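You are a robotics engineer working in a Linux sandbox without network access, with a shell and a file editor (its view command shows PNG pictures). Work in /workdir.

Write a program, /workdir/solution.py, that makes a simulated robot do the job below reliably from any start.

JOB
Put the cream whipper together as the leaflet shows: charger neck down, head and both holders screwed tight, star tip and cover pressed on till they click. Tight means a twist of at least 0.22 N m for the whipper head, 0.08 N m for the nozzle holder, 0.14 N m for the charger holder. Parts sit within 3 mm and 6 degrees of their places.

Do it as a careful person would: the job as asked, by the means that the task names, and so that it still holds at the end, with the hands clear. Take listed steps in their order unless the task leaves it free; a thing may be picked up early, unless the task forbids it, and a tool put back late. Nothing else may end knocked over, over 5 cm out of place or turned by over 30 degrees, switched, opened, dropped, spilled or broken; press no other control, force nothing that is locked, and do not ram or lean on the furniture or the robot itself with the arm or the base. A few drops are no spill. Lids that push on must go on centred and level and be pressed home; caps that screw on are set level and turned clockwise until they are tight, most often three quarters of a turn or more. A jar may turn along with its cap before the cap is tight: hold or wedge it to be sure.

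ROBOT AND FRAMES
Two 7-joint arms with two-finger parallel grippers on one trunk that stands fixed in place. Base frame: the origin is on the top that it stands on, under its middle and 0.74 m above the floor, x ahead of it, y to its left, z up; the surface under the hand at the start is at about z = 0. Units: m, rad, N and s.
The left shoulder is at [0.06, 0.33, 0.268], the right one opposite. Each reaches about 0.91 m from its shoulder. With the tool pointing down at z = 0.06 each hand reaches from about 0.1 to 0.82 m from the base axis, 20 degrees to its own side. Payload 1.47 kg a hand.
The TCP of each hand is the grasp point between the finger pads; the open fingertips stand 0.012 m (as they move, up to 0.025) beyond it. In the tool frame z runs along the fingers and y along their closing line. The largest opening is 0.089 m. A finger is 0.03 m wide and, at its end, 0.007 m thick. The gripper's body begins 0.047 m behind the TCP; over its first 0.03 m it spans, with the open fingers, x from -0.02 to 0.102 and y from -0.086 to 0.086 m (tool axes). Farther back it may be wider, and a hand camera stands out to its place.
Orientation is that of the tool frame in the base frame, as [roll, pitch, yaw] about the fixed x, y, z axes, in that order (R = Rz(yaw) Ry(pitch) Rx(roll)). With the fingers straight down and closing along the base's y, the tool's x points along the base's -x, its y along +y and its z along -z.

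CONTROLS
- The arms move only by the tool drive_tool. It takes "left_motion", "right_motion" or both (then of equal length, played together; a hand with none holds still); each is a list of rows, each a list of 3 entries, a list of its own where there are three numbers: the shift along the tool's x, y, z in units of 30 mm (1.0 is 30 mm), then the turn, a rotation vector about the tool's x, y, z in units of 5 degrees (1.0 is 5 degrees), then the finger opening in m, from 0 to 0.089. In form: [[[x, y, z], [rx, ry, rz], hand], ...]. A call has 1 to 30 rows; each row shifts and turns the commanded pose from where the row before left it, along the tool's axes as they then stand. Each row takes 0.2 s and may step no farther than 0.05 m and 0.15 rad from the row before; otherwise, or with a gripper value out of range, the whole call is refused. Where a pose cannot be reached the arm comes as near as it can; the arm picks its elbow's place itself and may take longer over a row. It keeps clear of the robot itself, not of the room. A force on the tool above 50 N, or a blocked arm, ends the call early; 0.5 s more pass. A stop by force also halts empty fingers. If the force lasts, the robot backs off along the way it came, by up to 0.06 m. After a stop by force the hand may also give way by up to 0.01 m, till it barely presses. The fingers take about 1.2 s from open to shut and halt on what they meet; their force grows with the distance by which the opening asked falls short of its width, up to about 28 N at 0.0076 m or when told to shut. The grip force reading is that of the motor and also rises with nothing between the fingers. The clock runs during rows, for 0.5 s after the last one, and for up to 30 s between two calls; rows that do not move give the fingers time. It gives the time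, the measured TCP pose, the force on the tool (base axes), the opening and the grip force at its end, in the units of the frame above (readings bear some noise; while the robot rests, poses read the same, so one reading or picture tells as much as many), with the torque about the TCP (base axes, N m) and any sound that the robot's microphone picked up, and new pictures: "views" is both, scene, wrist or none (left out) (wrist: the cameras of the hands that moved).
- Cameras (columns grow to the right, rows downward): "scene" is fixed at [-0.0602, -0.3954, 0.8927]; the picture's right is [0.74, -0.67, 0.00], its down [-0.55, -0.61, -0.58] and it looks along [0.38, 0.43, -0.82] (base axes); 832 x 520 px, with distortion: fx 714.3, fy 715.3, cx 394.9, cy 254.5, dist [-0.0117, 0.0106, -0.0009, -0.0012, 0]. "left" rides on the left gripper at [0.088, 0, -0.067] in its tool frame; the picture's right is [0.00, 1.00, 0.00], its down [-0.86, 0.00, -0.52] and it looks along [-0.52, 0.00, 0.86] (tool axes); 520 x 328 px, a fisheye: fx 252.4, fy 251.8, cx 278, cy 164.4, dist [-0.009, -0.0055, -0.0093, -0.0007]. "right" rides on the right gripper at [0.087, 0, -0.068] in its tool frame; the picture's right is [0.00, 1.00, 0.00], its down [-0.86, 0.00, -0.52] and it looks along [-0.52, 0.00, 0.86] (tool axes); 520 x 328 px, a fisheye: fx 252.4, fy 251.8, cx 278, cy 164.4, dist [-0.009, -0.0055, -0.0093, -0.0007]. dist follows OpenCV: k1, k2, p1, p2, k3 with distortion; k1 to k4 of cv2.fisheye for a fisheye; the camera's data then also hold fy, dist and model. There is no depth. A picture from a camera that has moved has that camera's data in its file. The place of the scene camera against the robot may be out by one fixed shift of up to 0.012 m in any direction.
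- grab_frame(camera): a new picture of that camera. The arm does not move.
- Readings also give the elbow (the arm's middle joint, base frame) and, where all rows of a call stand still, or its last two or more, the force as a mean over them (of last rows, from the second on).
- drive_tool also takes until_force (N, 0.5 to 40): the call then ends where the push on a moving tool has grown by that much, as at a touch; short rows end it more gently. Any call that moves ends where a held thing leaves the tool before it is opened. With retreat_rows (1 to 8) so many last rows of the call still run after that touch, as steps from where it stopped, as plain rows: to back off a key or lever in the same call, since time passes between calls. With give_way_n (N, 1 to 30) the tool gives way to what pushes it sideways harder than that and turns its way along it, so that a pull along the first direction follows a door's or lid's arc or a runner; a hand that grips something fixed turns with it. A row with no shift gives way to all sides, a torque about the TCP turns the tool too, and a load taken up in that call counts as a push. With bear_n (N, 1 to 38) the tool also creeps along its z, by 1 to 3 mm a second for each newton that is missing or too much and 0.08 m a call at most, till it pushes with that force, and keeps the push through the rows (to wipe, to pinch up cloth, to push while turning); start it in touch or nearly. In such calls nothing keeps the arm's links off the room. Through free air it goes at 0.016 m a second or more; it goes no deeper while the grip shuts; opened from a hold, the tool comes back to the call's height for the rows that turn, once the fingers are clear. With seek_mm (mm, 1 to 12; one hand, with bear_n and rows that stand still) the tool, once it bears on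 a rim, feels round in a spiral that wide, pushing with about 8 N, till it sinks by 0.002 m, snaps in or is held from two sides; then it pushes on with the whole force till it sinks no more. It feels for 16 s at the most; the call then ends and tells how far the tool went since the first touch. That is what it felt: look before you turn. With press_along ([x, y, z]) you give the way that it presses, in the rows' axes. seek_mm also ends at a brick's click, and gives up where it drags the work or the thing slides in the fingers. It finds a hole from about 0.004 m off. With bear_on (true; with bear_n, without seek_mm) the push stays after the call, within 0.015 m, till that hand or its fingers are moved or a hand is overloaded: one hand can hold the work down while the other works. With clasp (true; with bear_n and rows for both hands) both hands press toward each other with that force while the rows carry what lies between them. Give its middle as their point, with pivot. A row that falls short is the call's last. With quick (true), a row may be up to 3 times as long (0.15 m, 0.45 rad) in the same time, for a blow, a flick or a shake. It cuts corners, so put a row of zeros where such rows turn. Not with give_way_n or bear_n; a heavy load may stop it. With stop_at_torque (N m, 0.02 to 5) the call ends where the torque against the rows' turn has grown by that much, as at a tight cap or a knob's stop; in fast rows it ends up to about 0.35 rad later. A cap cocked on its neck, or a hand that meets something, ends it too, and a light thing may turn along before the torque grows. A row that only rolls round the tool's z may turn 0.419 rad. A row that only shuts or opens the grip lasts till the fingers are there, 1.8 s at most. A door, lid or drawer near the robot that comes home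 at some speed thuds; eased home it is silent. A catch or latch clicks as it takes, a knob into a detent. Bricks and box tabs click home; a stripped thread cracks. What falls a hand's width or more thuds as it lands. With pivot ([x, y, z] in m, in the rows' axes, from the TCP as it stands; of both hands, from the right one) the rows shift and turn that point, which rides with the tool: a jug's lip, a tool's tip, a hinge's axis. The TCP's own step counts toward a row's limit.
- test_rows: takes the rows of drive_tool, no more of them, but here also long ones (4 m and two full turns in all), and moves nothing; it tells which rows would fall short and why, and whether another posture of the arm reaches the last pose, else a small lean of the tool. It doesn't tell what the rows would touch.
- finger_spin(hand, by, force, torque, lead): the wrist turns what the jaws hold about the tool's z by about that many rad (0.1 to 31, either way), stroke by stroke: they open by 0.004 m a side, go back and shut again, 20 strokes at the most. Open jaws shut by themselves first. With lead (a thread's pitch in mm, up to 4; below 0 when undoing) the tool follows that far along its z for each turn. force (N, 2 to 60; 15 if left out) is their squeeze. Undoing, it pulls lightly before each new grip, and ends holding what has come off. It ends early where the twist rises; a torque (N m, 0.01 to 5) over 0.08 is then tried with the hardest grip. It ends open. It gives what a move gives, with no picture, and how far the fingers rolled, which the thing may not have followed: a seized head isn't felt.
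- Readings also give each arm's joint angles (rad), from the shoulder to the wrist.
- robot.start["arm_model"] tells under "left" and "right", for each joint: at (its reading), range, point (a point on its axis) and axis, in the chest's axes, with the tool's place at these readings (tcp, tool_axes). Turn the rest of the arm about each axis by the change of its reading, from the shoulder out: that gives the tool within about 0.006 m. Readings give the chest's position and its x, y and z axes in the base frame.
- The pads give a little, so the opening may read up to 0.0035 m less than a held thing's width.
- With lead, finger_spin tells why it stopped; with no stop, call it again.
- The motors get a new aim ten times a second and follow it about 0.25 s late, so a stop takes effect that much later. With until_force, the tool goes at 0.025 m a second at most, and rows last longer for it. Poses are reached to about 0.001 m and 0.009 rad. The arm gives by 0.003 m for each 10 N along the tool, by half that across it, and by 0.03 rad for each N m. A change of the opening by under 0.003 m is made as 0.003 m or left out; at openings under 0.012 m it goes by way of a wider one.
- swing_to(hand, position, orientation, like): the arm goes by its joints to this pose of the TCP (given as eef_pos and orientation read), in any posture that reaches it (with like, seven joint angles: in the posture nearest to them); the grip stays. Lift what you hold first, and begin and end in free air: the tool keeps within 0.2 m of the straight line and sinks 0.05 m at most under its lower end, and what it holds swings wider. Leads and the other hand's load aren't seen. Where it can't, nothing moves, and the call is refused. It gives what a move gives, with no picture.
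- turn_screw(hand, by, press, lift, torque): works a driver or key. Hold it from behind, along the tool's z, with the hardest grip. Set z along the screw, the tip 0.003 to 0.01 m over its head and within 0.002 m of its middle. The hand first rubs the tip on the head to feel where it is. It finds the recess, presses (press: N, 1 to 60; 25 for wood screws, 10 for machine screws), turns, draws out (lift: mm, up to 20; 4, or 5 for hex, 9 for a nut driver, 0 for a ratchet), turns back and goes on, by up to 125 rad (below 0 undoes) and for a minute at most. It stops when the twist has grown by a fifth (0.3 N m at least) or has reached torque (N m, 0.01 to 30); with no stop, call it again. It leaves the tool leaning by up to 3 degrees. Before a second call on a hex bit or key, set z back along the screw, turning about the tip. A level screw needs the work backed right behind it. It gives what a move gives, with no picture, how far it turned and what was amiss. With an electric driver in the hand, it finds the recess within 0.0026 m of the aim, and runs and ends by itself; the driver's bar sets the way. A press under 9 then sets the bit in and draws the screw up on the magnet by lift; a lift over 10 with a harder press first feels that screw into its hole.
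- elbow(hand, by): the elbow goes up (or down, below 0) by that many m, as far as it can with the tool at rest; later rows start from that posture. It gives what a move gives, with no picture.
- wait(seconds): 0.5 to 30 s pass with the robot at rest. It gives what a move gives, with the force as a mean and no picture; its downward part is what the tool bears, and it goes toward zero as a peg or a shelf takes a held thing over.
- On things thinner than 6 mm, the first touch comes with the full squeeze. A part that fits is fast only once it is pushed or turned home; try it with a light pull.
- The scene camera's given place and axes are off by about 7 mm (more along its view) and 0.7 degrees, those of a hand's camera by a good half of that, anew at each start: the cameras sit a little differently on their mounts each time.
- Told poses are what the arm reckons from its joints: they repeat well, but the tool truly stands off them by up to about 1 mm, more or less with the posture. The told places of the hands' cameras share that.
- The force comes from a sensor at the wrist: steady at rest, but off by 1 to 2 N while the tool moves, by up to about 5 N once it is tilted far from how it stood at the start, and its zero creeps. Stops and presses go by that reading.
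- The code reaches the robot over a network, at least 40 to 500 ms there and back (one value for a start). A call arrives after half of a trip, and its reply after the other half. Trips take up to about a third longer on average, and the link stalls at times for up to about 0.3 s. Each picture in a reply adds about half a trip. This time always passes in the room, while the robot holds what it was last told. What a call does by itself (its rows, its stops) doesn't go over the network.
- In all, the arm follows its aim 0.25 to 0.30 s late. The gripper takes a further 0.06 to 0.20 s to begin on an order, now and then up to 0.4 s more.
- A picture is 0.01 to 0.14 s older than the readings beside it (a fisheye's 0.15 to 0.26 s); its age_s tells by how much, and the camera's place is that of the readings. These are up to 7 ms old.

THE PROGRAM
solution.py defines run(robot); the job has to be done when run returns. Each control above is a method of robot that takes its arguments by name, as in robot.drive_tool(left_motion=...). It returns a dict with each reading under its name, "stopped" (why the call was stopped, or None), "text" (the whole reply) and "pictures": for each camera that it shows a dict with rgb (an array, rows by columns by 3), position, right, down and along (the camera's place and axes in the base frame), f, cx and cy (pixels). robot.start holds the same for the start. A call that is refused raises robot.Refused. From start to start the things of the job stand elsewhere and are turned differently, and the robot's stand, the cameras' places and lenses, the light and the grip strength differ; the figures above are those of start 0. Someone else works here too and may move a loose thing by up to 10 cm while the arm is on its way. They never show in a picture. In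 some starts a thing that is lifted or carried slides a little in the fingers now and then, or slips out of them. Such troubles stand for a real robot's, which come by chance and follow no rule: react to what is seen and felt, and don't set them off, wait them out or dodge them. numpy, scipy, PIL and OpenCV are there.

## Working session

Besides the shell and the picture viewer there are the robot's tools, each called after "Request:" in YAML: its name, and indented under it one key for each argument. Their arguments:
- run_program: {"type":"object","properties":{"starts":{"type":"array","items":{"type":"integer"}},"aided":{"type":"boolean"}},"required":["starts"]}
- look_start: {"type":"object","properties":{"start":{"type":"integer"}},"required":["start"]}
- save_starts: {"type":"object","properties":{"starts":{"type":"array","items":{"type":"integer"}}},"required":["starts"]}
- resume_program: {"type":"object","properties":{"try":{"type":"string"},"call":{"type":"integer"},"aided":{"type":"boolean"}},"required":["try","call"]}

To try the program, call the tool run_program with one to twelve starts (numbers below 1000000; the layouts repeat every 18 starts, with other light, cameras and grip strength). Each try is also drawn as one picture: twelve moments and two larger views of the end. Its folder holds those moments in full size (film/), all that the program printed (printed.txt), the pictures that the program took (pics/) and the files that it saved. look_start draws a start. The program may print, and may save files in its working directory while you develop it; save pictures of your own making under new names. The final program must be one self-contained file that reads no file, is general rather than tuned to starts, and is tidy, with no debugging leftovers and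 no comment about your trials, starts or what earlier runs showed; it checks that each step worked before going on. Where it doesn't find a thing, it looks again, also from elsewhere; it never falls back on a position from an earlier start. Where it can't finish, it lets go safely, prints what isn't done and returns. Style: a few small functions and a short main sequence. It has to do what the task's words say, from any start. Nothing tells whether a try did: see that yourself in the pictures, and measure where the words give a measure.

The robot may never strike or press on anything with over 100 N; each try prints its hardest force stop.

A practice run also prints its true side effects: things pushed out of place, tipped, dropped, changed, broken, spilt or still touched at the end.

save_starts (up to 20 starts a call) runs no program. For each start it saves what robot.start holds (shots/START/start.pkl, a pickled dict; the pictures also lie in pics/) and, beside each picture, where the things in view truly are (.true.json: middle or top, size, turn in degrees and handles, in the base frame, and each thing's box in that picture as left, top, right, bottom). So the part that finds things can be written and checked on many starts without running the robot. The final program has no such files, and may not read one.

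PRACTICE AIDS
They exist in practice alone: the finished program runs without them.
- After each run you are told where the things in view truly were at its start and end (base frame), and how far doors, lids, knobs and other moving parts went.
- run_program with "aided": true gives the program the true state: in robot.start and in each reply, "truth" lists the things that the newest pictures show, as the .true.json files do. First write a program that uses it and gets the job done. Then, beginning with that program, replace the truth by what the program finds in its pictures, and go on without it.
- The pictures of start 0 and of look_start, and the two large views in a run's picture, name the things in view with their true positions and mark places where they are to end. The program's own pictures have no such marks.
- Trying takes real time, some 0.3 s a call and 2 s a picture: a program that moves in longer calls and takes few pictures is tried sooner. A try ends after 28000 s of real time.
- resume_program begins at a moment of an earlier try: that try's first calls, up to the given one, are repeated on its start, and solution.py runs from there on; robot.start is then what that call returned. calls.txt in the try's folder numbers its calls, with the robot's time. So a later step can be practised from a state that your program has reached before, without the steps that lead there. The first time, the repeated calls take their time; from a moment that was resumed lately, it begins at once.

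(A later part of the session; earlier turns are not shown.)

```bash
cd /workdir; cat src/cc_search.py src/d_arms.py
```

```text
# ---------------------------------------------------------------- finding things

SPINS = frame(axes=turn(rad(np.arange(0, 360, 15))[:, None] * Z))
CELL = 4 * MM
FLOOR = grid(np.arange(0.02, 0.62, CELL), np.arange(-0.52, 0.58, CELL), [0])[:, :, 0]
LAYERS = np.arange(2.5, 60, 5) * MM

# Mean and leeway of redness, blueness and lightness, against the wood of the boards.
RED, BLUE = ((0.9, 0.03, -1), (0.3, 0.12, 1)), ((-0.4, 0.6, -0.6), (0.18, 0.2, 1))
BRASS, PINK = ((0.1, -0.65, -0.6), (0.1, 0.22, 1)), ((0.38, 0.22, -0.4), (0.13, 0.14, 1))
BLACK, WHITE = ((-0.06, 0.17, -1.1), (0.07, 0.1, 0.3)), ((-0.07, 0.17, 0), (0.05, 0.07, 0.4))
STEEL = ((-0.07, 0.17, -0.4), (0.05, 0.07, 1))
COLOURS = {"sleeve": RED, "gasket": BLUE, "charger": PINK, "star tip": RED, "charger holder": BLACK, "bottle": STEEL,
           "piston": BRASS, "head": BRASS, "measuring tube": WHITE, "cover": WHITE, "nozzle holder": STEEL, "whipper": RED}
# Polished walls mirror the wood, so the bottle is sought by its mouth and the head by its ports.
MARKS = {"bottle": Thing("mouth", [rod((0, 0, 108), (0, 0, 118), 21)]), "head": Thing("ports", HEAD.solids[1:3]),
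         "whipper": Thing("sleeve", [rod((0, 0, 12), (0, 0, 57), 29.5)]),
         "cover": Thing("bulk", [rod((0, 0, 0), (0, 0, 29), 10.2)]), "nozzle holder": Thing("bulk", [rod((0, 0, 0), (0, 0, 32), 11.2)])}


def find_pale(paleness, inner, outer):
    """Where on the floor's map a pale rectangle stands out best against a larger one around it; both are (x, y) corners in mm."""
    cells, best = grid(*[np.arange(-60, 61) * CELL] * 2, [0])[:, :, 0], (-np.inf, HERE)
    for axes in turn(rad(np.arange(-21, 22, 1.5))[:, None] * Z):
        inside, around = [Box((*low, -1), (*high, 1)).gap(cells @ axes) < 0 for low, high in (inner, outer)]
        around &= ~inside
        inside &= ndimage.binary_dilation(around, iterations=4)
        score = cv2.filter2D(paleness, -1, inside / inside.sum() - around / around.sum())
        best = max(best, (score.max(), frame(FLOOR.reshape(-1, 3)[score.argmax()], axes)), key=lambda pair: pair[0])
    return best[1]


def find_furniture(views):
    """The two boards and the leaflet. Their edges also set the cameras right, and the boards' wood gives their tint."""
    floor = FLOOR + 7 * MM * Z
    maps = np.array([np.where(view.shows(floor), view.sample(view.hues, view.pixel(floor)) @ [-1, 1, 0], np.nan) for view in views])
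    cameras = {view.camera: [other.camera is view.camera for other in views] for view in views}
    for own in cameras.values():
        maps[own] -= np.nanpercentile(maps[own], 25)
    paleness = np.ma.median(np.ma.masked_invalid(maps), 0).filled(0)
    leaflet = LEAFLET.at(find_pale(np.minimum(paleness, 0.5) * (paleness > 0.36), ((0, -210), (16, 210)), ((-16, -226), (16, 226))))
    paleness, poses = np.minimum(paleness, 0.28) * (place(inv(leaflet.pose), FLOOR)[..., 0] < 0), []
    for _ in range(2):
        poses.append(find_pale(paleness, ((-135, -100), (135, 100)), ((-151, -116), (151, 116))))
        paleness = paleness * (RIGHT_BOARD.at(poses[-1]).gap(FLOOR) > 0.01)
    right, left = sorted(poses, key=lambda pose: pose[1, 3])
    loose = {LEFT_BOARD.at(left): LEVEL, RIGHT_BOARD.at(right): LEVEL, leaflet: FREE}
    if min(fit(views, loose, reaches=(14, 8, 4, 3, 2), mounts=1)) < 0.3:
        raise Trouble("the boards and the leaflet were not made out")
    wood = np.vstack([place(board.pose, grid(np.arange(-120, 121, 8), np.arange(-88, 89, 8), [9]).reshape(-1, 3) * MM)
                      for board in list(loose)[:2]])
    for camera, own in cameras.items():
        camera.tint = np.median(np.vstack([view.sample(view.hues, view.pixel(wood[view.shows(wood)]))
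                                           for view in itertools.compress(views, own)]), 0)
    return list(loose)


class Scene:
    """What a search can count on: the boards, the leaflet, and the other things whose places are known."""

    def __init__(self, furniture, others):
        self.boards, self.leaflet, self.others = furniture[:2], furniture[2], list(others)
        ahead, aside, _ = place(inv(self.leaflet.pose), FLOOR).transpose(2, 0, 1)
        self.bare = np.float32(((ahead < 0) | (np.abs(aside) > 0.215) & (ahead < 0.19)) & (TRUNK.gap(FLOOR) > 0.01))

    def ground(self, points):
        """The height of the table, board or peg under the points."""
        over = [np.any([board.gap(points * [1, 1, 0] + up * Z, MM) < 0 for board in self.boards], 0) for up in (5 * MM, 15 * MM)]
        return 9 * MM * over[0] + 10 * MM * over[1]


def settled(part, scene):
    """The part as it would stand or lie at rest, with its middle where it is."""
    if part.pose[2, 3] > 0.08:
        return part
    level = np.sign(part.axis[2]) * Z if abs(part.axis[2]) > 0.7 else unit(part.axis * [1, 1, 0])
    part = part.at(twisted(part.pose, np.r_[0, 0, 0, np.cross(part.axis, level)], part.centre))
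    slopes = grid(*[np.tan(rad(np.arange(-24, 24.1, 1.5)))] * 2, [0]).reshape(-1, 3)
    for _ in range(2):
        points, middle = place(part.pose, part.surface[::len(part.surface) // 500 + 1]), place(part.pose, part.middle[None] * Z)[0]
        lifts = (scene.ground(points) - points[:, 2] - slopes @ (points - middle).T).max(1)
        best = (lifts + 0.5 * MM * norm(slopes, axis=1)).argmin()
        part = part.at(twisted(part.pose, np.r_[lifts[best] * Z, np.cross(slopes[best], Z)], middle))
    return part


def lies(part):
    """The ways a part can rest on the table with its middle over the origin: standing, on its head, or lying."""
    yaws = rad(np.arange(0, 360, 15))
    ways = [(0, yaw) for yaw in yaws[:1 if len(part.solids) == 1 else None]]
    if part.name not in ("bottle", "whipper"):
        ways += [(np.pi / 2, yaw) for yaw in yaws] + [(np.pi, 0)] * (part.name not in ("sleeve", "gasket"))
    things = [part.at(frame(axes=turn(yaw * Z) @ turn(tilt * Y))) for tilt, yaw in ways]
    return [thing.at(shifted(thing.pose, -np.r_[thing.centre[:2], place(thing.pose, thing.surface)[:, 2].min()])) for thing in things]


def votes(views, colour, heights, scene):
    """For each height over the floor's map, the share of the pictures that show the colour there, with bare wood behind."""
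    cells = FLOOR[:, :, None] + heights[..., None] * Z
    total, count = np.zeros((2, *heights.shape), np.float32)
    for view in views:
        near = view.shows(cells.mean(2), 0) & (norm(FLOOR - view.eye, axis=2) < 0.55)
        pixels, rays = view.pixel(cells[near]), cells[near] - view.eye
        behind = view.eye - rays * view.eye[2] / np.minimum(rays[..., 2:], -MM)
        counts = (view.sample((view.clear > 2) * view.uncovered([scene.leaflet, *scene.others]), pixels)
                  * view.sample(scene.bare, (behind - FLOOR[0, 0])[..., 1::-1] / CELL))
        total[near] += counts * view.sample(view.likeness(colour), pixels)
        count[near] += counts
    return total / (count + 2)


def guesses(views, part, scene):
    """For each of the places that show most of the part's colour, the likeliest poses there."""
    mark, layers = MARKS.get(part.name, part), LAYERS + 0.08 * (part.name == "bottle")
    share = votes(views, COLOURS[part.name], np.minimum(scene.ground(FLOOR), 9 * MM)[..., None] + layers, scene) ** 1.5
    cells, scores, ways = grid(*[np.arange(-16, 17) * CELL] * 2, layers), [], lies(part)
    for way in ways:
        gaps = mark.at(way.pose).gap(cells)
        inside, around = gaps < 1.5 * MM, (5 * MM < gaps) & (gaps < 12 * MM)
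        kernel = np.float32(inside / inside.sum() - around / around.sum())
        scores.append(sum(cv2.filter2D(share[..., k], -1, kernel[..., k]) for k in range(len(layers)) if kernel[..., k].any()))
    scores = np.array(scores) * scene.bare
    least, rising = 0.3 * scores.max(), np.array([way.axis[2] for way in ways])
    lying, standing = np.abs(rising) < 0.5, rising > 0.5
    while scores.max() > least:
        near = norm(FLOOR - FLOOR.reshape(-1, 3)[scores.max(0).argmax()], axis=2) < 0.6 * mark.size
        best, spots = scores[:, near].max(1), FLOOR[near][scores[:, near].argmax(1)]
        ranks = np.argsort(-best)
        yield [part.at(shifted(ways[k].pose, spots[k])) for k in dict.fromkeys([*ranks[:2], *ranks[lying[ranks]][:4], *ranks[standing[ranks]][:1]])]
        scores[:, ndimage.binary_dilation(near, iterations=4)] = 0


def nearest_views(views, thing, count=6):
    views = [view for view in views if view.shows(thing.centre, 8)]
    return sorted(views, key=lambda view: norm(view.eye - thing.centre))[:count]


def mouth_darkness(views, part):
    """How much darker the part's lower end shows than its upper one; an end that is not seen counts as a shaded wall."""
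    points, shades = place(part.pose, part.surface), []
    wall = np.percentile([view.sample(view.hues, view.pixel(points))[:, 2] for view in views], 85) - 0.35
    for end, out in zip(place(part.pose, np.outer([0, part.solids[0][0].height], Z)), (-part.axis, part.axis)):
        seen = [view.sample(view.hues, view.pixel(end))[2] for view in views if unit(view.eye - end) @ out > 0.3 and view.shows(end)]
        shades.append(np.median(seen) if seen else wall)
    return shades[1] - shades[0]


def refined(views, part, scene):
    """How well the part matches the pictures once it is fitted to their edges, at rest if that goes with them, and the part so."""
    part = settled(part, scene)
    views, things = nearest_views(views, part), scene.boards + scene.others
    if not views:
        return 0, part
    free = fit(views, {part: FREE * [1, 1, 0.3, 0.4, 0.4, 1]}, things, reaches=(5, 3))[0] - 0.06, part
    part = settled(part, scene)
    resting = fit(views, {part: FREE * [0.3, 0.3, 0.05, 0.1, 0.1, 0.5]}, things, reaches=(2,))[0], part
    score, part = best_of([free, resting])
    if part.name in ("cover", "charger holder"):
        score += 0.15 * np.clip(mouth_darkness(views, part), -0.4, 0.4)
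    return score + 0.05 * (part.name == "piston") * part.axis[2], part


def best_of(results):
    return max(results, key=lambda result: result[0], default=(0, None))


def turned_round(part):
    """Poses that are easily taken for the part's: end for end, or with the head's ports elsewhere."""
    if part.name == "whipper":
        return [part.at(part.pose @ spin) for spin in SPINS[1:]]
    middle, half = part.middle[2] * Z, turn(np.pi * (Y if len(part.solids) == 1 else Z))
    shifts = {"bottle": [], "sleeve": [], "gasket": [], "nozzle holder": [-8], "charger": [0, -8]}.get(part.name, [0])
    return [part.at(part.pose @ frame(middle + along * MM * Z, half) @ frame(-middle)) for along in shifts]


def best_fit(views, poses, scene):
    """The best match, and the part in that pose, starting from the poses, from beside them and from the best one turned round."""
    best = best_of([refined(views, part, scene) for part in poses])
    for part in (poses[0], best[1]):
        if best[0] < 0.55:
            best = best_of([best, *[refined(views, part.at(shifted(part.pose, 6 * MM * side)), scene) for side in (X, Y, -X, -Y)]])
    return best_of([best, *[refined(views, part, scene) for part in turned_round(best[1])]])


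def search(views, part, scene):
    """The best match of the part anywhere in the pictures, and the part in that pose."""
    best = 0, None
    for poses in itertools.islice(guesses(views, part, scene), 4):
        if best[0] < 0.48:
            best = best_of([best, best_fit(views, poses, scene)])
    return best


# ---------------------------------------------------------------- the arms

OPEN = 0.089
DOWN = np.diag([-1.0, 1, -1])
REST = np.array([0.6, -0.2, 0, 2, 0, 1.4, 0])
STIFFNESS = np.array([0.7, 1, 1, 0.3, 1, 0.3, 0])
LINK_RADIUS = 0.06
CRUISE = 0.095


def clearance(points, things, within=0.03):
    """For each set of points, how near it comes to the things."""
    return np.min([thing.gap(points, within).min(-1) for thing in things], 0)


class Arm:
    """One arm with its gripper and camera.

    `load` is what it holds, placed in the tool's frame, and `barred` lists the postures that the robot would not take.
    """

    def __init__(self, cell, side):
        start = cell.robot.start
        model, chest = start["arm_model"][side], np.array(start["chest position"])
        self.cell, self.side, self.opening, self.load, self.barred = cell, side, OPEN, None, []
        self.zero, self.limits = np.array(model["at"]), np.array(model["range"]).T
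        self.points, self.axes = model["point"] + chest, unit(np.array(model["axis"]))
        self.tcp = frame(model["tcp"] + chest, Rotation.from_matrix(np.array(model["tool_axes"]).T).as_matrix())
        self.camera, self.outward = Camera(start["pictures"][side], self.pose), np.sign(self.points[0, 1])

    def reading(self, name):
        return np.array(self.cell.state[f"{self.side}_{name}"])

    @property
    def pose(self):
        return frame(self.reading("eef_pos"), Rotation.from_euler("xyz", self.reading("orientation")).as_matrix())

    @property
    def posture(self):
        return self.reading("joint angles")

    @property
    def hand(self):
        return gripper(round(self.reading("opening") / MM)).at(self.pose)

    def roll(self, posture):
        """How far the wrist is turned clockwise, as seen from the arm."""
        return -self.outward * posture[..., 6]

    def body(self, posture):
        forearm = self.links(posture[None])[0]
        return Thing("arm", [(Balls(np.vstack([spread(self.points[0], forearm[0], 0.04), forearm]), LINK_RADIUS), HERE)])

    def chain(self, postures):
        """The tool's poses, and the joints' places and axes."""
        poses, points, axes = np.tile(HERE, (len(postures), 1, 1)), [], []
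        for angles, point, axis in zip((postures - self.zero).T, self.points, self.axes):
            points.append(place(poses, point[None])[:, 0])
            axes.append(poses[:, :3, :3] @ axis)
            poses = poses @ frame(point) @ frame(axes=turn(angles[:, None] * axis)) @ frame(-point)
        return poses @ self.tcp, np.stack(points, 1), np.stack(axes, 1)

    def links(self, postures):
        """Centres of spheres that fill the forearm and the wrist."""
        tools, joints, _ = self.chain(postures)
        forearm = joints[:, 3, None] + (joints[:, 4] - joints[:, 3])[:, None] * np.linspace(0, 1, 9)[:, None]
        return np.concatenate([forearm, place(tools, np.outer([-0.24, -0.2], Z))], 1)

    def solve(self, goals, postures, ease=25):
        """Postures that reach the goals, found from the given ones and eased toward rest, and whether they do."""
        for step in range(ease + 12):
            tools, points, axes = self.chain(postures)
            error = np.c_[goals[..., :3, 3] - tools[:, :3, 3],
                          0.3 * Rotation.from_matrix(goals[..., :3, :3] @ tools[:, :3, :3].swapaxes(1, 2)).as_rotvec()]
            rates = np.concatenate([np.cross(axes, tools[:, None, :3, 3] - points), 0.3 * axes], 2)
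            pull = (REST - postures) * STIFFNESS * 0.2 * (step < ease)
            left = error - np.einsum("nj,njk->nk", pull, rates)
            move = pull + (rates @ np.linalg.solve(rates.swapaxes(1, 2) @ rates + 1e-4 * np.eye(6), left[..., None]))[..., 0]
            move /= np.maximum(1, np.abs(move).max(1, keepdims=True) / 0.4)
            postures = np.clip(postures + move, self.limits[0] + 0.12, self.limits[1] - 0.12)
        return postures, norm(error, axis=1) < 0.3 * MM

    def allowed(self, postures):
        return np.all([norm((postures - barred)[:, :6], axis=1) > 0.3 for barred in self.barred], 0)

    def reach(self, goals, things):
        """For each goal the easiest posture that keeps the links clear, and its strain; infinite if there is none."""
        seeds = REST + [[0, 0, 0, 0, 0, 0, -2], [0] * 7, [0, 0, 0, 0, 0, 0, 2], [0, 0, 0.5, 0, 1, 0, 0], [0, 0, -0.5, 0, -1, 0, 0]]
        postures, reached = self.solve(np.repeat(goals, len(seeds), 0), np.tile(seeds, (len(goals), 1)))
        reached &= (clearance(self.links(postures), things, 0.1) > LINK_RADIUS + 0.01) & self.allowed(postures)
        near_limit = np.maximum(0.45 - np.minimum(postures - self.limits[0], self.limits[1] - postures), 0).sum(1)
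        strain = np.where(reached, norm((postures - REST) * STIFFNESS, axis=1) + 3 * near_limit, np.inf)
        best = strain.reshape(-1, len(seeds)).argmin(1) + len(seeds) * np.arange(len(goals))
        return postures[best], strain[best]

    @property
    def other(self):
        return next(arm for arm in self.cell.arms if arm is not self)

    @property
    def carried(self):
        return [self.load.at(self.pose @ self.load.pose)] if self.load else []

    @property
    def holding(self):
        return self.reading("opening") > self.opening + 2 * MM

    def obstacles(self):
        return [*self.cell.room, *self.cell.things, self.other.hand, self.other.body(self.other.posture), *self.other.carried]

    def outline(self):
        """Points on the hand and its load, in the tool's frame."""
        hand = gripper(round(self.reading("opening") / MM)).surface[::3]
        return np.vstack([hand, place(self.load.pose, self.load.surface[::3])]) if self.load else hand

    def call(self, control, **arguments):
        try:
            self.cell.state = getattr(self.cell.robot, control)(**arguments)
        except self.cell.robot.Refused as refusal:
            self.barred += [arguments["like"]] if "like" in arguments else []
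            raise Trouble(f"the {self.side} arm refused: {refusal}")
        self.cell.clicked |= any(line.startswith("heard") and "snap" in line for line in self.cell.state["text"].splitlines())
        return self.cell.state["stopped"]

    def drive(self, rows, **options):
        """Play rows of (shift, turn) in the tool's axes; returns why they were stopped, if they were."""
        rows = [[list(shift / 0.03), list(rotation / rad(5)), float(self.opening)] for shift, rotation in rows]
        return self.call("drive_tool", **{f"{self.side}_motion": rows}, **options)

    def line(self, goal, step=0.03, **options):
        """Move the tool straight to the goal; returns why it was stopped, if it was."""
        way = inv(self.pose) @ goal
        rotation = Rotation.from_matrix(way[:3, :3]).as_rotvec()
        count = int(max(min(norm(way[:3, 3]) / step, 29), norm(rotation) / 0.12)) + 1
        return self.drive([(way[:3, 3] @ turn(rotation * k / count) / count, rotation / count) for k in range(count)], **options)

    def grip(self, opening):
        opening = min(max(opening, 0), OPEN)
        if opening != self.opening:
            self.opening = opening
            self.drive([(0 * Z, 0 * Z)] * 2)

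    def route(self, goal, effort):
        """Postures that lead to the goal posture through free air; none if there is no way."""
        ends, outline, things = np.array([self.posture, goal]), self.outline(), self.obstacles()

        def room(postures):
            """For each posture: the hand's height, its distance from things, and that of the links."""
            points = place(self.chain(postures)[0], outline)
            return np.c_[points[..., 2].min(1), clearance(points, things), clearance(self.links(postures), things, 0.1)]

        least = np.minimum(room(ends).min(0) * [0.85, 0.7, 0.9], [CRUISE - 0.012, 0.02, LINK_RADIUS])
        free = functools.cache(lambda a, b: (room(spread(stops[a], stops[b], 0.04)) > least).all())
        eased = [shifted(tool, up * Z - back * tool[:3, 2]) for up in (0, 0.04, 0.12) for back in (0, 0.05, 0.12)
                 for tool in self.chain(ends)[0]]
        hubs = [[swivel, -0.3, 0, 2.1, 0, 1.2, end[6]] for swivel in (-0.8, -0.2, 0.4, 1) for end in ends]
        stops, more = ends, np.vstack([self.solve(np.array(eased[2:]), np.tile(ends, (8, 1)), 0)[0], hubs])
        for _ in range(effort):
            stops = np.vstack([stops, more[(room(more) > least).all(1) & self.allowed(more)]])
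            lengths = norm(stops[:, None] - stops, axis=2) + 0.1
            while (onward := csgraph.dijkstra(lengths, indices=1, return_predecessors=True)[1])[0] >= 0:
                way = [0]
                while way[-1] != 1 and free(way[-1], onward[way[-1]]):
                    way.append(onward[way[-1]])
                if way[-1] == 1:
                    return stops[way]
                lengths[way[-1], onward[way[-1]]] = lengths[onward[way[-1]], way[-1]] = np.inf
            more = np.clip(RNG.normal(RNG.choice(stops, 30), 0.35), self.limits[0] + 0.15, self.limits[1] - 0.15)
        return []

    def swing(self, postures):
        """Travel through the postures, in stages so short that the arm keeps to the checked way."""
        for a, b in itertools.pairwise(postures):
            count = int(np.abs((b - a) / [0.8, 0.6, 0.8, 0.6, 0.8, 0.8, 2]).max()) + 1
            for stage in a + (b - a) * np.arange(1, count + 1)[:, None] / count:
                tool = self.chain(stage[None])[0][0]
                if self.call("swing_to", hand=self.side, position=list(tool[:3, 3]), like=list(stage),
                             orientation=angles_of(tool)):
                    raise Trouble(self.cell.state["stopped"])

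    def go(self, goals, costs=0, within=0.015):
        """Travel to the cheapest of the goals that is clear and in easy reach, and return its number."""
        costs, options = np.zeros(len(goals)) + costs, []
        order = np.argsort(costs)[:np.isfinite(costs).sum()]
        for batch in np.array_split(order, len(order) // 60 + 1):
            if len(options) > 5 and options[5][0] < costs[batch[0]] + 0.5:
                break
            batch = batch[clearance(place(goals[batch], self.outline()), self.obstacles()) > within]
            postures, strain = self.reach(goals[batch], self.obstacles())
            totals = costs[batch] + 0.3 * strain + 0.1 * strain ** 2 + 0.05 * norm(postures - self.posture, axis=1)
            options = sorted(options + [option for option in zip(totals, batch, postures) if np.isfinite(option[0])])
        for effort in (1, 4):
            for _, number, posture in options[:6]:
                if len(way := self.route(posture, effort)):
                    self.swing(way)
                    return number
        raise Trouble(f"the {self.side} arm finds no free way")

    def raised(self, tool):
        """The tool pose moved up till the hand and its load are above all that lies about."""
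        points = place(tool, self.outline())
        lifts = (max(CRUISE - points[:, 2].min(), 0) + np.arange(0, 0.13, 0.01))[:, None] * Z
        return shifted(tool, lifts[clearance(points + lifts[:, None], [TABLE, *self.cell.parts.values()], 0.015).argmax()])

    def rise(self):
        for _ in range(3):
            if norm(self.raised(self.pose) - self.pose) < 5 * MM or not self.line(self.raised(self.pose)):
                return

    def park(self, first=True):
        """Go out of the way; after the other arm, if that one bars the way."""
        goal = frame((0.22, self.outward * 0.52, 0.35), turn(self.outward * rad(90) * Z) @ DOWN)
        if norm(goal - self.pose) > 0.05:
            self.rise()
            try:
                self.go(goal[None])
            except Trouble:
                if not first:
                    raise
                self.other.park(first=False)
                self.park(first=False)

    def look(self):
        self.call("wait", seconds=0.5)
        return View(self.cell.robot.grab_frame(camera=self.side)["pictures"][self.side], self.camera, self.hand, self.other.hand)

    def viewpoints(self, target, *options):
        """Tool poses that show the target, for all choices of (bearing, angle of height, distance, roll, aim)."""
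        choices = grid(*options).reshape(-1, 5)
        bearing, height, distance, roll, aim = choices.T[..., None]
        axes = turn(bearing * Z) @ turn(-height * Y) @ np.array([-Y, Z, -X]).T @ turn(roll * Z) @ turn(-aim * X)
        back = heading(bearing[:, 0]) * np.cos(height) + Z * np.sin(height)
        return frame(target + distance * back, axes) @ inv(self.camera.mount), choices
```

```bash
cd /workdir; cat src/e_tracking.py src/f_handling.py
```

```text
# ---------------------------------------------------------------- keeping track of things

SEEN = 0.3
# Where a hand looks from in a survey: x, outward y and height of the tool in m, and its yaw and tilt in degrees.
SURVEY = [(0.36, 0.06, 0.26, 0, 0), (0.36, 0.24, 0.26, 10, -20), (0.34, 0.2, 0.24, 80, 0), (0.36, 0.36, 0.26, 100, -25),
          (0.33, 0.26, 0.26, 160, 0), (0.36, 0.06, 0.26, 190, -15), (0.24, 0.14, 0.26, 270, 10), (0.34, 0.32, 0.26, 290, 0)]


class Cell:
    """The robot and what is known of the things about it. `seats` holds the parts that are on the whipper, in its frame."""

    def __init__(self, robot):
        self.robot, self.state, self.clicked = robot, robot.start, False
        self.room, self.furniture = [TABLE, TRUNK, WALL.at(frame(0.43 * X)), UNSEEN], []
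        self.parts, self.seats = {}, {}
        self.arms = [Arm(self, side) for side in ("left", "right")]

    @property
    def things(self):
        return [*self.furniture, *self.parts.values()]

    @property
    def whipper(self):
        return self.parts["bottle"]

    def piece(self, name):
        return PARTS[name].at(self.whipper.pose @ self.seats[name])

    def model(self, name):
        if name != "bottle" or not self.seats:
            return PARTS[name]
        return Thing("whipper", BOTTLE.solids + [(solid, seat @ at) for piece, seat in self.seats.items()
                                                 for solid, at in PARTS[piece].solids])

    def mount(self, name, seat):
        """Count the part as a piece of the whipper, or no longer so if there is no seat."""
        self.parts.pop(name, None)
        self.seats = {piece: pose for piece, pose in {**self.seats, name: seat}.items() if pose is not None}
        self.parts["bottle"] = self.model("bottle").at(self.whipper.pose)

    def face(self, pose):
        """Give the whipper the heading of that pose of its head."""
        self.whipper.pose = frame(self.whipper.pose[:3, 3], axes_from(Z, pose[:3, 0]))

    def scene(self, name):
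        return Scene(self.furniture, [part for other, part in self.parts.items() if other != name])

    def nearest_arm(self, point):
        return min(self.arms, key=lambda arm: norm(arm.points[0] - point) + 9 * bool(arm.load))

    def park(self):
        for arm in sorted(self.arms, key=lambda arm: -arm.pose[2, 3]):
            arm.park()


def survey(cell, again=False):
    """Look over the whole table and find what is missing; from other places when it is done again."""
    views = []
    for arm in cell.arms:
        if not arm.load:
            arm.other.park()
            arm.rise()
            arm.grip(OPEN)
            for x, y, z, yaw, tilt in SURVEY + again * RNG.uniform(-1, 1, (len(SURVEY), 5)) * [0.03, 0.05, 0.02, 30, 8]:
                axes = turn(arm.outward * rad(yaw) * Z) @ turn(-rad(tilt) * Y) @ DOWN
                with contextlib.suppress(Trouble):
                    arm.go(frame([(x, arm.outward * y, z + up) for up in (0, 0.05, 0.1)], axes), np.arange(3))
                    views.append(arm.look())
    if not cell.furniture:
        cell.furniture = find_furniture(views)
        front = cell.furniture[2].pose
        cell.room = [TABLE, TRUNK, WALL.at(frame(front[:3, 3] * [1, 1, 0], axes_from(Z, front[:3, 0])))]
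    known = {*cell.parts, *cell.seats, *[arm.load.name for arm in cell.arms if arm.load]}
    for name in [name for name in COLOURS if name in PARTS and name not in known]:
        note(cell, name, *search(views, cell.model(name), cell.scene(name)), SEEN - 0.05)


def note(cell, name, score, part, least=SEEN):
    if score > least:
        cell.parts[name] = settled(part, cell.scene(name)) if name == "bottle" else part


def apart(angles, other):
    return np.abs((angles - other + np.pi) % (2 * np.pi) - np.pi)


def bearing(vector):
    return np.arctan2(vector[..., 1], vector[..., 0])


def look_round(cell, part):
    """Close pictures of a part from three sides; a lying one is seen from both its ends."""
    target = part.centre + 0.04 * Z * (part.name == "whipper")
    arm, height = cell.nearest_arm(target), rad(58 if target[2] < 0.08 else 34)
    arm.other.park()
    arm.rise()
    arm.grip(OPEN)
    goals, choices = arm.viewpoints(target, rad(np.arange(0, 360, 20)), height + rad([0, 12, -12]), [0.19, 0.23], [0], [0, 0.3])
    costs = 2 * np.abs(choices[:, 1] - height) + 8 * choices[:, 2] + 0.5 * choices[:, 4]
    costs += 20 * np.maximum(CRUISE + 0.015 - goals[:, 2, 3], 0) + 0.8 * np.abs(np.cross(heading(choices[:, 0]), part.axis)[:, 2])
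    views = []
    for _ in range(3):
        chosen = arm.go(goals, costs)
        costs = costs + np.maximum(rad(100) - apart(choices[:, 0], choices[chosen, 0]), 0)
        views.append(arm.look())
    return views


def review(cell, views, name):
    """Fit a part and its neighbours to close pictures of it. What has moved is sought; the part is lost if it is not found."""
    target = cell.parts.pop(name)
    note(cell, name, *best_fit(views, [target], cell.scene(name)))
    if name not in cell.parts:
        note(cell, name, *search(views, target, cell.scene(name)))
    for other, part in list(cell.parts.items()):
        if other != name and norm((part.centre - target.centre)[:2]) < 0.15 and len(nearest_views(views, part)) > 1:
            result = refined(views, part, cell.scene(other))
            if result[0] > SEEN - 0.08:
                note(cell, other, *result, SEEN + 0.1)
            else:
                note(cell, other, *search(views, part, cell.scene(other)), SEEN + 0.1)


def locate(cell, name):
    """Make sure where a part is, looking for it all over the table if need be. Returns close pictures of it."""
    for _ in range(5):
        if name not in cell.parts:
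            survey(cell, again=True)
        if part := cell.parts.get(name):
            review(cell, views := look_round(cell, part), name)
            if name in cell.parts and norm(cell.parts[name].centre - part.centre) < 0.025:
                return views
    raise Trouble(f"the {name} is not to be found")


def watch(arm, target):
    """Bring the other hand's camera to where it sees the target from another side than this hand's does."""
    own = bearing((arm.pose @ arm.camera.mount)[:3, 3] - target)
    goals, choices = arm.other.viewpoints(target, own + rad(np.r_[-135:-44:15, 45:136:15]), rad([12, 24, 36]), [0.15, 0.18, 0.22],
                                          rad([0, 90, -90, 180]), [-0.3, 0, 0.15])
    eyes = (goals @ arm.other.camera.mount)[:, :3, 3]
    sight = target + (eyes - target)[:, None] * np.linspace(0.12, 0.9, 25)[:, None]
    blocked = np.maximum(6 * MM - clearance(sight, [arm.hand, *arm.cell.things]), 0)
    costs = 0.6 * np.abs(apart(choices[:, 0], own) - rad(100)) + np.abs(choices[:, 1] - rad(22)) + 10 * choices[:, 2]
    arm.other.grip(OPEN)
    arm.other.go(goals, costs + 0.5 * np.abs(choices[:, 4]) + 200 * blocked, 0.022)


def sight(cell, views, thing, others=()):
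    """Set a thing's place right, just before a hand goes for it."""
    others = [other for other in (*cell.things, *others) if other is not thing]
    if fit(views, {thing: LEVEL * [0.3, 0.3, 0, 0, 0, 0.15]}, others, reaches=(8, 4, 2))[0] < SEEN - 0.08:
        raise Trouble(f"the {thing.name} is not where it was")


# ---------------------------------------------------------------- taking parts and putting them down

def bands(name):
    """Where the jaws can close on a part: (opening, offset of their middle from its axis, from height, to height)."""
    if name == "sleeve":
        return np.array([(7.3, 26.2, 0, 45), (7.3, -26.2, 0, 45)]) * MM
    return [(a[0] + b[0], 0, a[1], b[1]) for a, b in PARTS[name].solids[0][0].sides if abs(a[0] - b[0]) < MM and b[1] - a[1] > 4 * MM]


@functools.cache
def holds(name):
    """Ways to hold a part: (cost, lean from its axis, width in mm, tool pose in its frame).

    The soft sleeve is pinched by its wall. The gasket creeps toward the fingertips, so it is taken deep.
    The camera should be on the upper side, from where it also sees the place that the part goes to.
    """
    found = []
    for width, offset, low, high in bands(name):
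        lean, aside, height = grid(rad(np.arange(-150, 151, 15)), np.arange(-9, 10, 3) * MM,
                                   np.arange(low - 9 * MM, high + 12 * MM, 2 * MM)).reshape(-1, 3).T
        tips = frame(np.c_[aside, 0 * aside + offset, height], turn(lean[:, None] * Y) @ DOWN)
        line = place(inv(tips), spread(low * Z, high * Z, MM))
        touch = (np.abs(line[..., 0]) < 13.5 * MM) & (-38 * MM < line[..., 2]) & (line[..., 2] < -0.4 * MM)
        length = touch.sum(1)
        off_middle = np.abs((line[..., 0] * touch).sum(1)) / np.maximum(length, 1)
        cost = (0.25 * np.abs(lean) + 0.8 * (1 - np.minimum(length / 17, 1)) + 8 * off_middle
                + 15 * np.abs(aside + 0.006 * np.sin(lean)) + (60 if name == "gasket" else -2) * height
                + 0.2 * np.maximum(-np.sin(lean), 0))
        tools = tips @ frame(-fingertip(width) * Z)
        found += [(cost[k], abs(lean[k]), width / MM, tools[k]) for k in np.flatnonzero(length >= min(7, touch.shape[1] - 1))]
    return found


def holds_to_fit(name):
    """The holds by which a part goes onto the whipper. The gasket stays round when the fingers' corners pinch its wall."""
    if name == "gasket":
        return [(0, rad(30), 7, mm(2, side * 18.4, 2, turn(-rad(30) * Y) @ DOWN) @ frame([-0.015, 0, -fingertip(0.006)]) @ roll)
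                for side in (1, -1) for roll in SPINS[::12]]
    return [hold for hold in holds(name) if (name != "head" or hold[1] == 0) and (name != "star tip" or hold[2] > 19)]


def end_holds(name):
    """Ways to hold a lying part from end to end, square to it or a little askew."""
    solid, found = PARTS[name].solids[0][0], []
    for tilt, skew in grid(rad([0, 8, -8]), rad([0, 12, -12, 24, -24])).reshape(-1, 2):
        axes = np.array([-Y, Z, -X]).T @ turn([tilt, 0, skew])
        low, high = np.percentile(solid.surface @ axes[:, 1], [0, 100]) + [-MM, MM]
        for aside, deep in grid(np.arange(-12, 13, 4) * MM, np.arange(2 * MM, solid.radius, 2 * MM)).reshape(-1, 2):
            middle = solid.height / 2 * Z @ axes
            tool = frame(axes @ [middle[0] + aside, (low + high) / 2, middle[2] + deep - fingertip(high - low)], axes)
            found.append((0.8 + 30 * (abs(aside) - deep) + 2 * abs(skew) + abs(tilt), np.pi / 2, (high - low) / MM - 2, tool))
    return found


def room_for(tools, width, spare, things, within=0.012):
    """How much room the hand has at these poses, shut and opened by `spare` mm, and on its way up from them."""
    room = np.full(len(tools), within)
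    for opening, lift in [(0, 0), (spare, 0), (spare, 0.015), (spare, 0.04), (spare, 0.075)]:
        free = room > 0
        if free.any():
            points = place(shifted(tools[free], lift * Z), gripper(round(width + opening)).surface[::2])
            room[free] = np.minimum(room[free], clearance(points, things, within))
    return room


def squared(part):
    """The pose of a turned part, turned about its axis so that its y is level."""
    return frame(part.pose[:3, 3], axes_from(part.axis, Z + 0.01 * X)) if len(part.solids) == 1 else part.pose


def grasps(cell, part, holds, goals):
    """Grasps with room both where the part is and at some of its goals: (cost, tool pose, width, opening, goals' tools)."""
    ground = [TABLE, *cell.furniture[:2]]
    near = [thing for thing in (*cell.room, *cell.things) if thing is not part and thing not in ground]
    tilt = np.arccos(np.clip(part.axis[2], -1, 1))
    ranked = [(cost + 0.5 * (lean - tilt) ** 2, *rest) for cost, lean, *rest in holds]
    for cost, width, hold in sorted(ranked, key=lambda hold: hold[0]):
        tools = squared(part) @ SPINS @ hold
        tools = tools[(tools[:, 2, 2] < -0.4) & (np.abs(tools[:, 2, 1]) < 0.33)]
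        tools = tools[clearance(place(tools, gripper(round(width)).surface[:230]), ground) > 0.8 * MM]
        tools = tools[clearance(place(tools, gripper(round(width + 3)).surface), [part]) > 0.9 * MM]
        if len(tools):
            at_goal = room_for(goals @ hold, width, 7, ground + near, 3 * MM)
            ends = (goals @ hold)[at_goal > max(MM, 0.7 * at_goal.max())]
            for spare, haste in [(16, 0), (8, 0.15)] * bool(len(ends)):
                low, room = room_for(tools, width, spare, ground, 3 * MM), room_for(tools, width, spare, near)
                costs = cost + haste + 40 * (0.012 - room) + 100 * (6 * MM - low - at_goal.max()) + 2 * np.abs(tools[:, 2, 1])
                yield cost, [(costs[k], tools[k], width, width + spare, ends)
                             for k in np.flatnonzero((low > 1.3 * MM) & (room > 2 * MM))]


def plan_grasp(cell, part, holds, goals):
    """The best (arm, tool pose, width, opening) to take the part and bring it to one of the goals, or None."""
    things, options = [*cell.room, *cell.things], []
    for least, more in itertools.chain(grasps(cell, part, holds, goals), [(np.inf, [])]):
        options = sorted(options + more, key=lambda option: option[0])
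        while options and (options[0][0] < least + 0.1 or len(options) > 150):
            batch, options = options[:16], options[16:]
            costs, tools = map(np.array, list(zip(*batch))[:2])
            strains = [np.maximum(*[arm.reach(shifted(tools, lift * Z), things)[1] for lift in (0, CRUISE)]) for arm in cell.arms]
            totals = costs + 0.15 * np.array(strains)
            for side, k in zip(*np.unravel_index(np.argsort(totals, None)[:6], totals.shape)):
                if np.isfinite(totals[side, k]) and cell.arms[side].reach(batch[k][4], things)[1].min() < 2.5:
                    return cell.arms[side], *batch[k][1:4]
    return None


def descend(arm, tool, what):
    stopped = arm.line(tool, until_force=5) and arm.line(tool, until_force=5)
    if norm((arm.pose - tool)[:3, 3]) > 3 * MM:
        arm.barred += [] if stopped else [arm.posture]
        raise Trouble(f"the hand did not get to the {what}")


def reach_for(arm, part, tool, opening):
    """Bring the open hand to the tool pose, with a last look at the part on the way."""
    hold = inv(part.pose) @ tool
    arm.other.park()
    arm.rise()
    arm.grip(opening * MM)
    arm.go(arm.raised(tool)[None], within=3 * MM)
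    over = place(part.pose, part.surface)[:, 2].max() + 0.012 - place(tool, gripper(round(opening)).surface)[:, 2].min()
    arm.line(shifted(tool, over * Z))
    sight(arm.cell, [arm.look()], part)
    arm.line(shifted(part.pose @ hold, over * Z))
    descend(arm, part.pose @ hold, part.name)
    return hold


def pick(part, arm, tool, width, opening):
    hold = reach_for(arm, part, tool, opening)
    if part.name == "gasket":
        arm.line(shifted(arm.pose, -3 * MM * Z), step=MM, until_force=2)
    arm.grip(0)
    if not arm.holding or not -7 < arm.reading("opening") / MM - width < 4:
        arm.grip(opening * MM)
        raise Trouble(f"the fingers did not close well on the {part.name}")
    arm.load = arm.cell.parts.pop(part.name).at(inv(hold))
    arm.line(shifted(arm.pose, 0.012 * Z), step=0.004)
    arm.rise()
    return arm


def release(arm):
    part, arm.load = arm.carried[0], None
    arm.grip(arm.reading("opening") + 8 * MM)
    arm.cell.parts[part.name] = part
    arm.rise()


def free_spots(cell, part):
    """Level places with room all round, the handiest first."""
    scene, spots = cell.scene(part.name), grid(np.arange(0.2, 0.47, 0.015), np.arange(-0.42, 0.43, 0.015), [0]).reshape(-1, 1, 3)
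    disc = np.vstack([Lathe.ring(radius, 0, 0.01) for radius in np.arange(0.002, 0.07, 0.009)])
    floors = scene.ground(spots + disc * (part.size + 0.012) / 0.065)
    spots = (spots + floors[:, :1, None] * Z)[np.ptp(floors, axis=1) == 0]
    others = [*cell.room[1:], scene.leaflet, *scene.others]
    room = np.min([thing.gap(spots[:, 0] + 0.02 * Z, 0.1) for thing in others], 0)
    free = clearance(spots + disc * 0.8 + 3 * MM * Z, scene.boards, MM) > 0
    costs = norm(spots[:, 0] - part.centre * [1, 1, 0], axis=1) + 3 * (0.1 - room) + 0.1 * ~free
    return spots[np.argsort(costs), 0][room[np.argsort(costs)] > part.size + 0.015]


def put_down(arm):
    """Set the load down on a free spot, as far as the hold allows standing if it is squat and lying if it is slim."""
    cell, part, width = arm.cell, arm.carried[0], arm.reading("opening") / MM
    ways = np.array([way.pose @ spin for way in lies(part) for spin in SPINS])
    ways = ways[((ways @ inv(arm.load.pose))[:, 2, 2] < -0.4) & (np.abs((ways @ inv(arm.load.pose))[:, 2, 1]) < 0.33)]
    unsafe = 2 * np.abs(ways[:, 2, 2] - (part.name in SQUAT))
    for spot in free_spots(cell, part)[:40:8]:
        tools = shifted(ways, spot) @ inv(arm.load.pose)
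        room = room_for(shifted(tools, 2 * MM * Z), width, 8, [*cell.room, *cell.things], 3 * MM)
        with contextlib.suppress(Trouble):
            tool = tools[arm.go(shifted(tools, CRUISE * Z), np.where(room > MM, unsafe + tools[:, 2, 2], np.inf), 5 * MM)]
            arm.line(shifted(tool, 0.025 * Z))
            arm.line(shifted(tool, -3 * MM * Z), step=2 * MM, until_force=3)
            return release(arm)
    raise Trouble(f"there is no place to put the {part.name} down")


def shift_aside(cell, part):
    """Move a part that lies badly to a free spot, if possible by a hold that lets it be turned to a safer way of resting."""
    spots, rising = frame(free_spots(cell, part)[:1] + 3 * MM * Z), round(part.axis[2])
    for wanted in dict.fromkeys([rising + (rising < (part.name in SQUAT)), rising]):
        way = min(lies(part), key=lambda way: abs(way.axis[2] - wanted))
        goals = np.vstack([spots @ SPINS @ way.pose @ roll for roll in SPINS[::12]])
        if plan := plan_grasp(cell, part, holds(part.name) + end_holds(part.name), goals):
            return put_down(pick(part, *plan))
    raise Trouble(f"the {part.name} cannot be grasped where it lies")


def touch_lightly(arm, width):
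    """Close the fingers a little farther each time, till they just touch."""
    for short in np.arange(0.6, 4, 0.5):
        arm.grip((width + 4.2) * MM)
        arm.grip((width - short) * MM)
        if arm.reading("gripper_force") > 0.7:
            return


def unpeg(cell, gasket):
    """Lift the gasket off its peg from outside, so lightly that it stays round, and carry it low to a free spot."""
    plan = plan_grasp(cell, gasket, holds("gasket"), shifted(gasket.pose, 0.05 * Z) @ SPINS)
    if not plan:
        raise Trouble("the gasket cannot be grasped where it lies")
    arm, tool, width, opening = plan
    lifted, others = shifted(tool, 0.024 * Z), [thing for thing in (*cell.room, *cell.things) if thing is not gasket]
    points = place(lifted, gripper(round(opening)).surface[::2])
    for spot in free_spots(cell, gasket):
        way = (spot - gasket.centre) * [1, 1, 0]
        end = shifted(lifted, way + (spot[2] + MM - points[:, 2].min()) * Z)
        if (norm(way) > 0.06 and clearance(points + spread(0 * Z, way, 0.01)[:, None], others).min() > 5 * MM
                and room_for(end[None], width, 16, others[1:])[0] > 0.5 * MM and arm.reach(end[None], others)[1][0] < 3):
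            reach_for(arm, gasket, tool, opening)
            touch_lightly(arm, width)
            arm.line(shifted(arm.pose, 0.024 * Z), step=0.004)
            arm.line(shifted(lifted, way), step=0.008)
            arm.line(end, step=0.004, until_force=5)
            arm.grip(opening * MM)
            gasket.pose = frame(spot)
            return arm.rise()
    raise Trouble("there is no place to put the gasket down")


def fetch(cell, name, goals):
    """Take a part so that it can go to one of the goals, shifting it first if it lies badly. Returns the arm that has it."""
    for _ in range(6):
        locate(cell, name)
        part = cell.parts[name]
        if plan := plan_grasp(cell, part, holds_to_fit(name), goals):
            return pick(part, *plan)
        (unpeg if name == "gasket" else shift_aside)(cell, part)
    raise Trouble(f"the {name} cannot be taken the right way")
```

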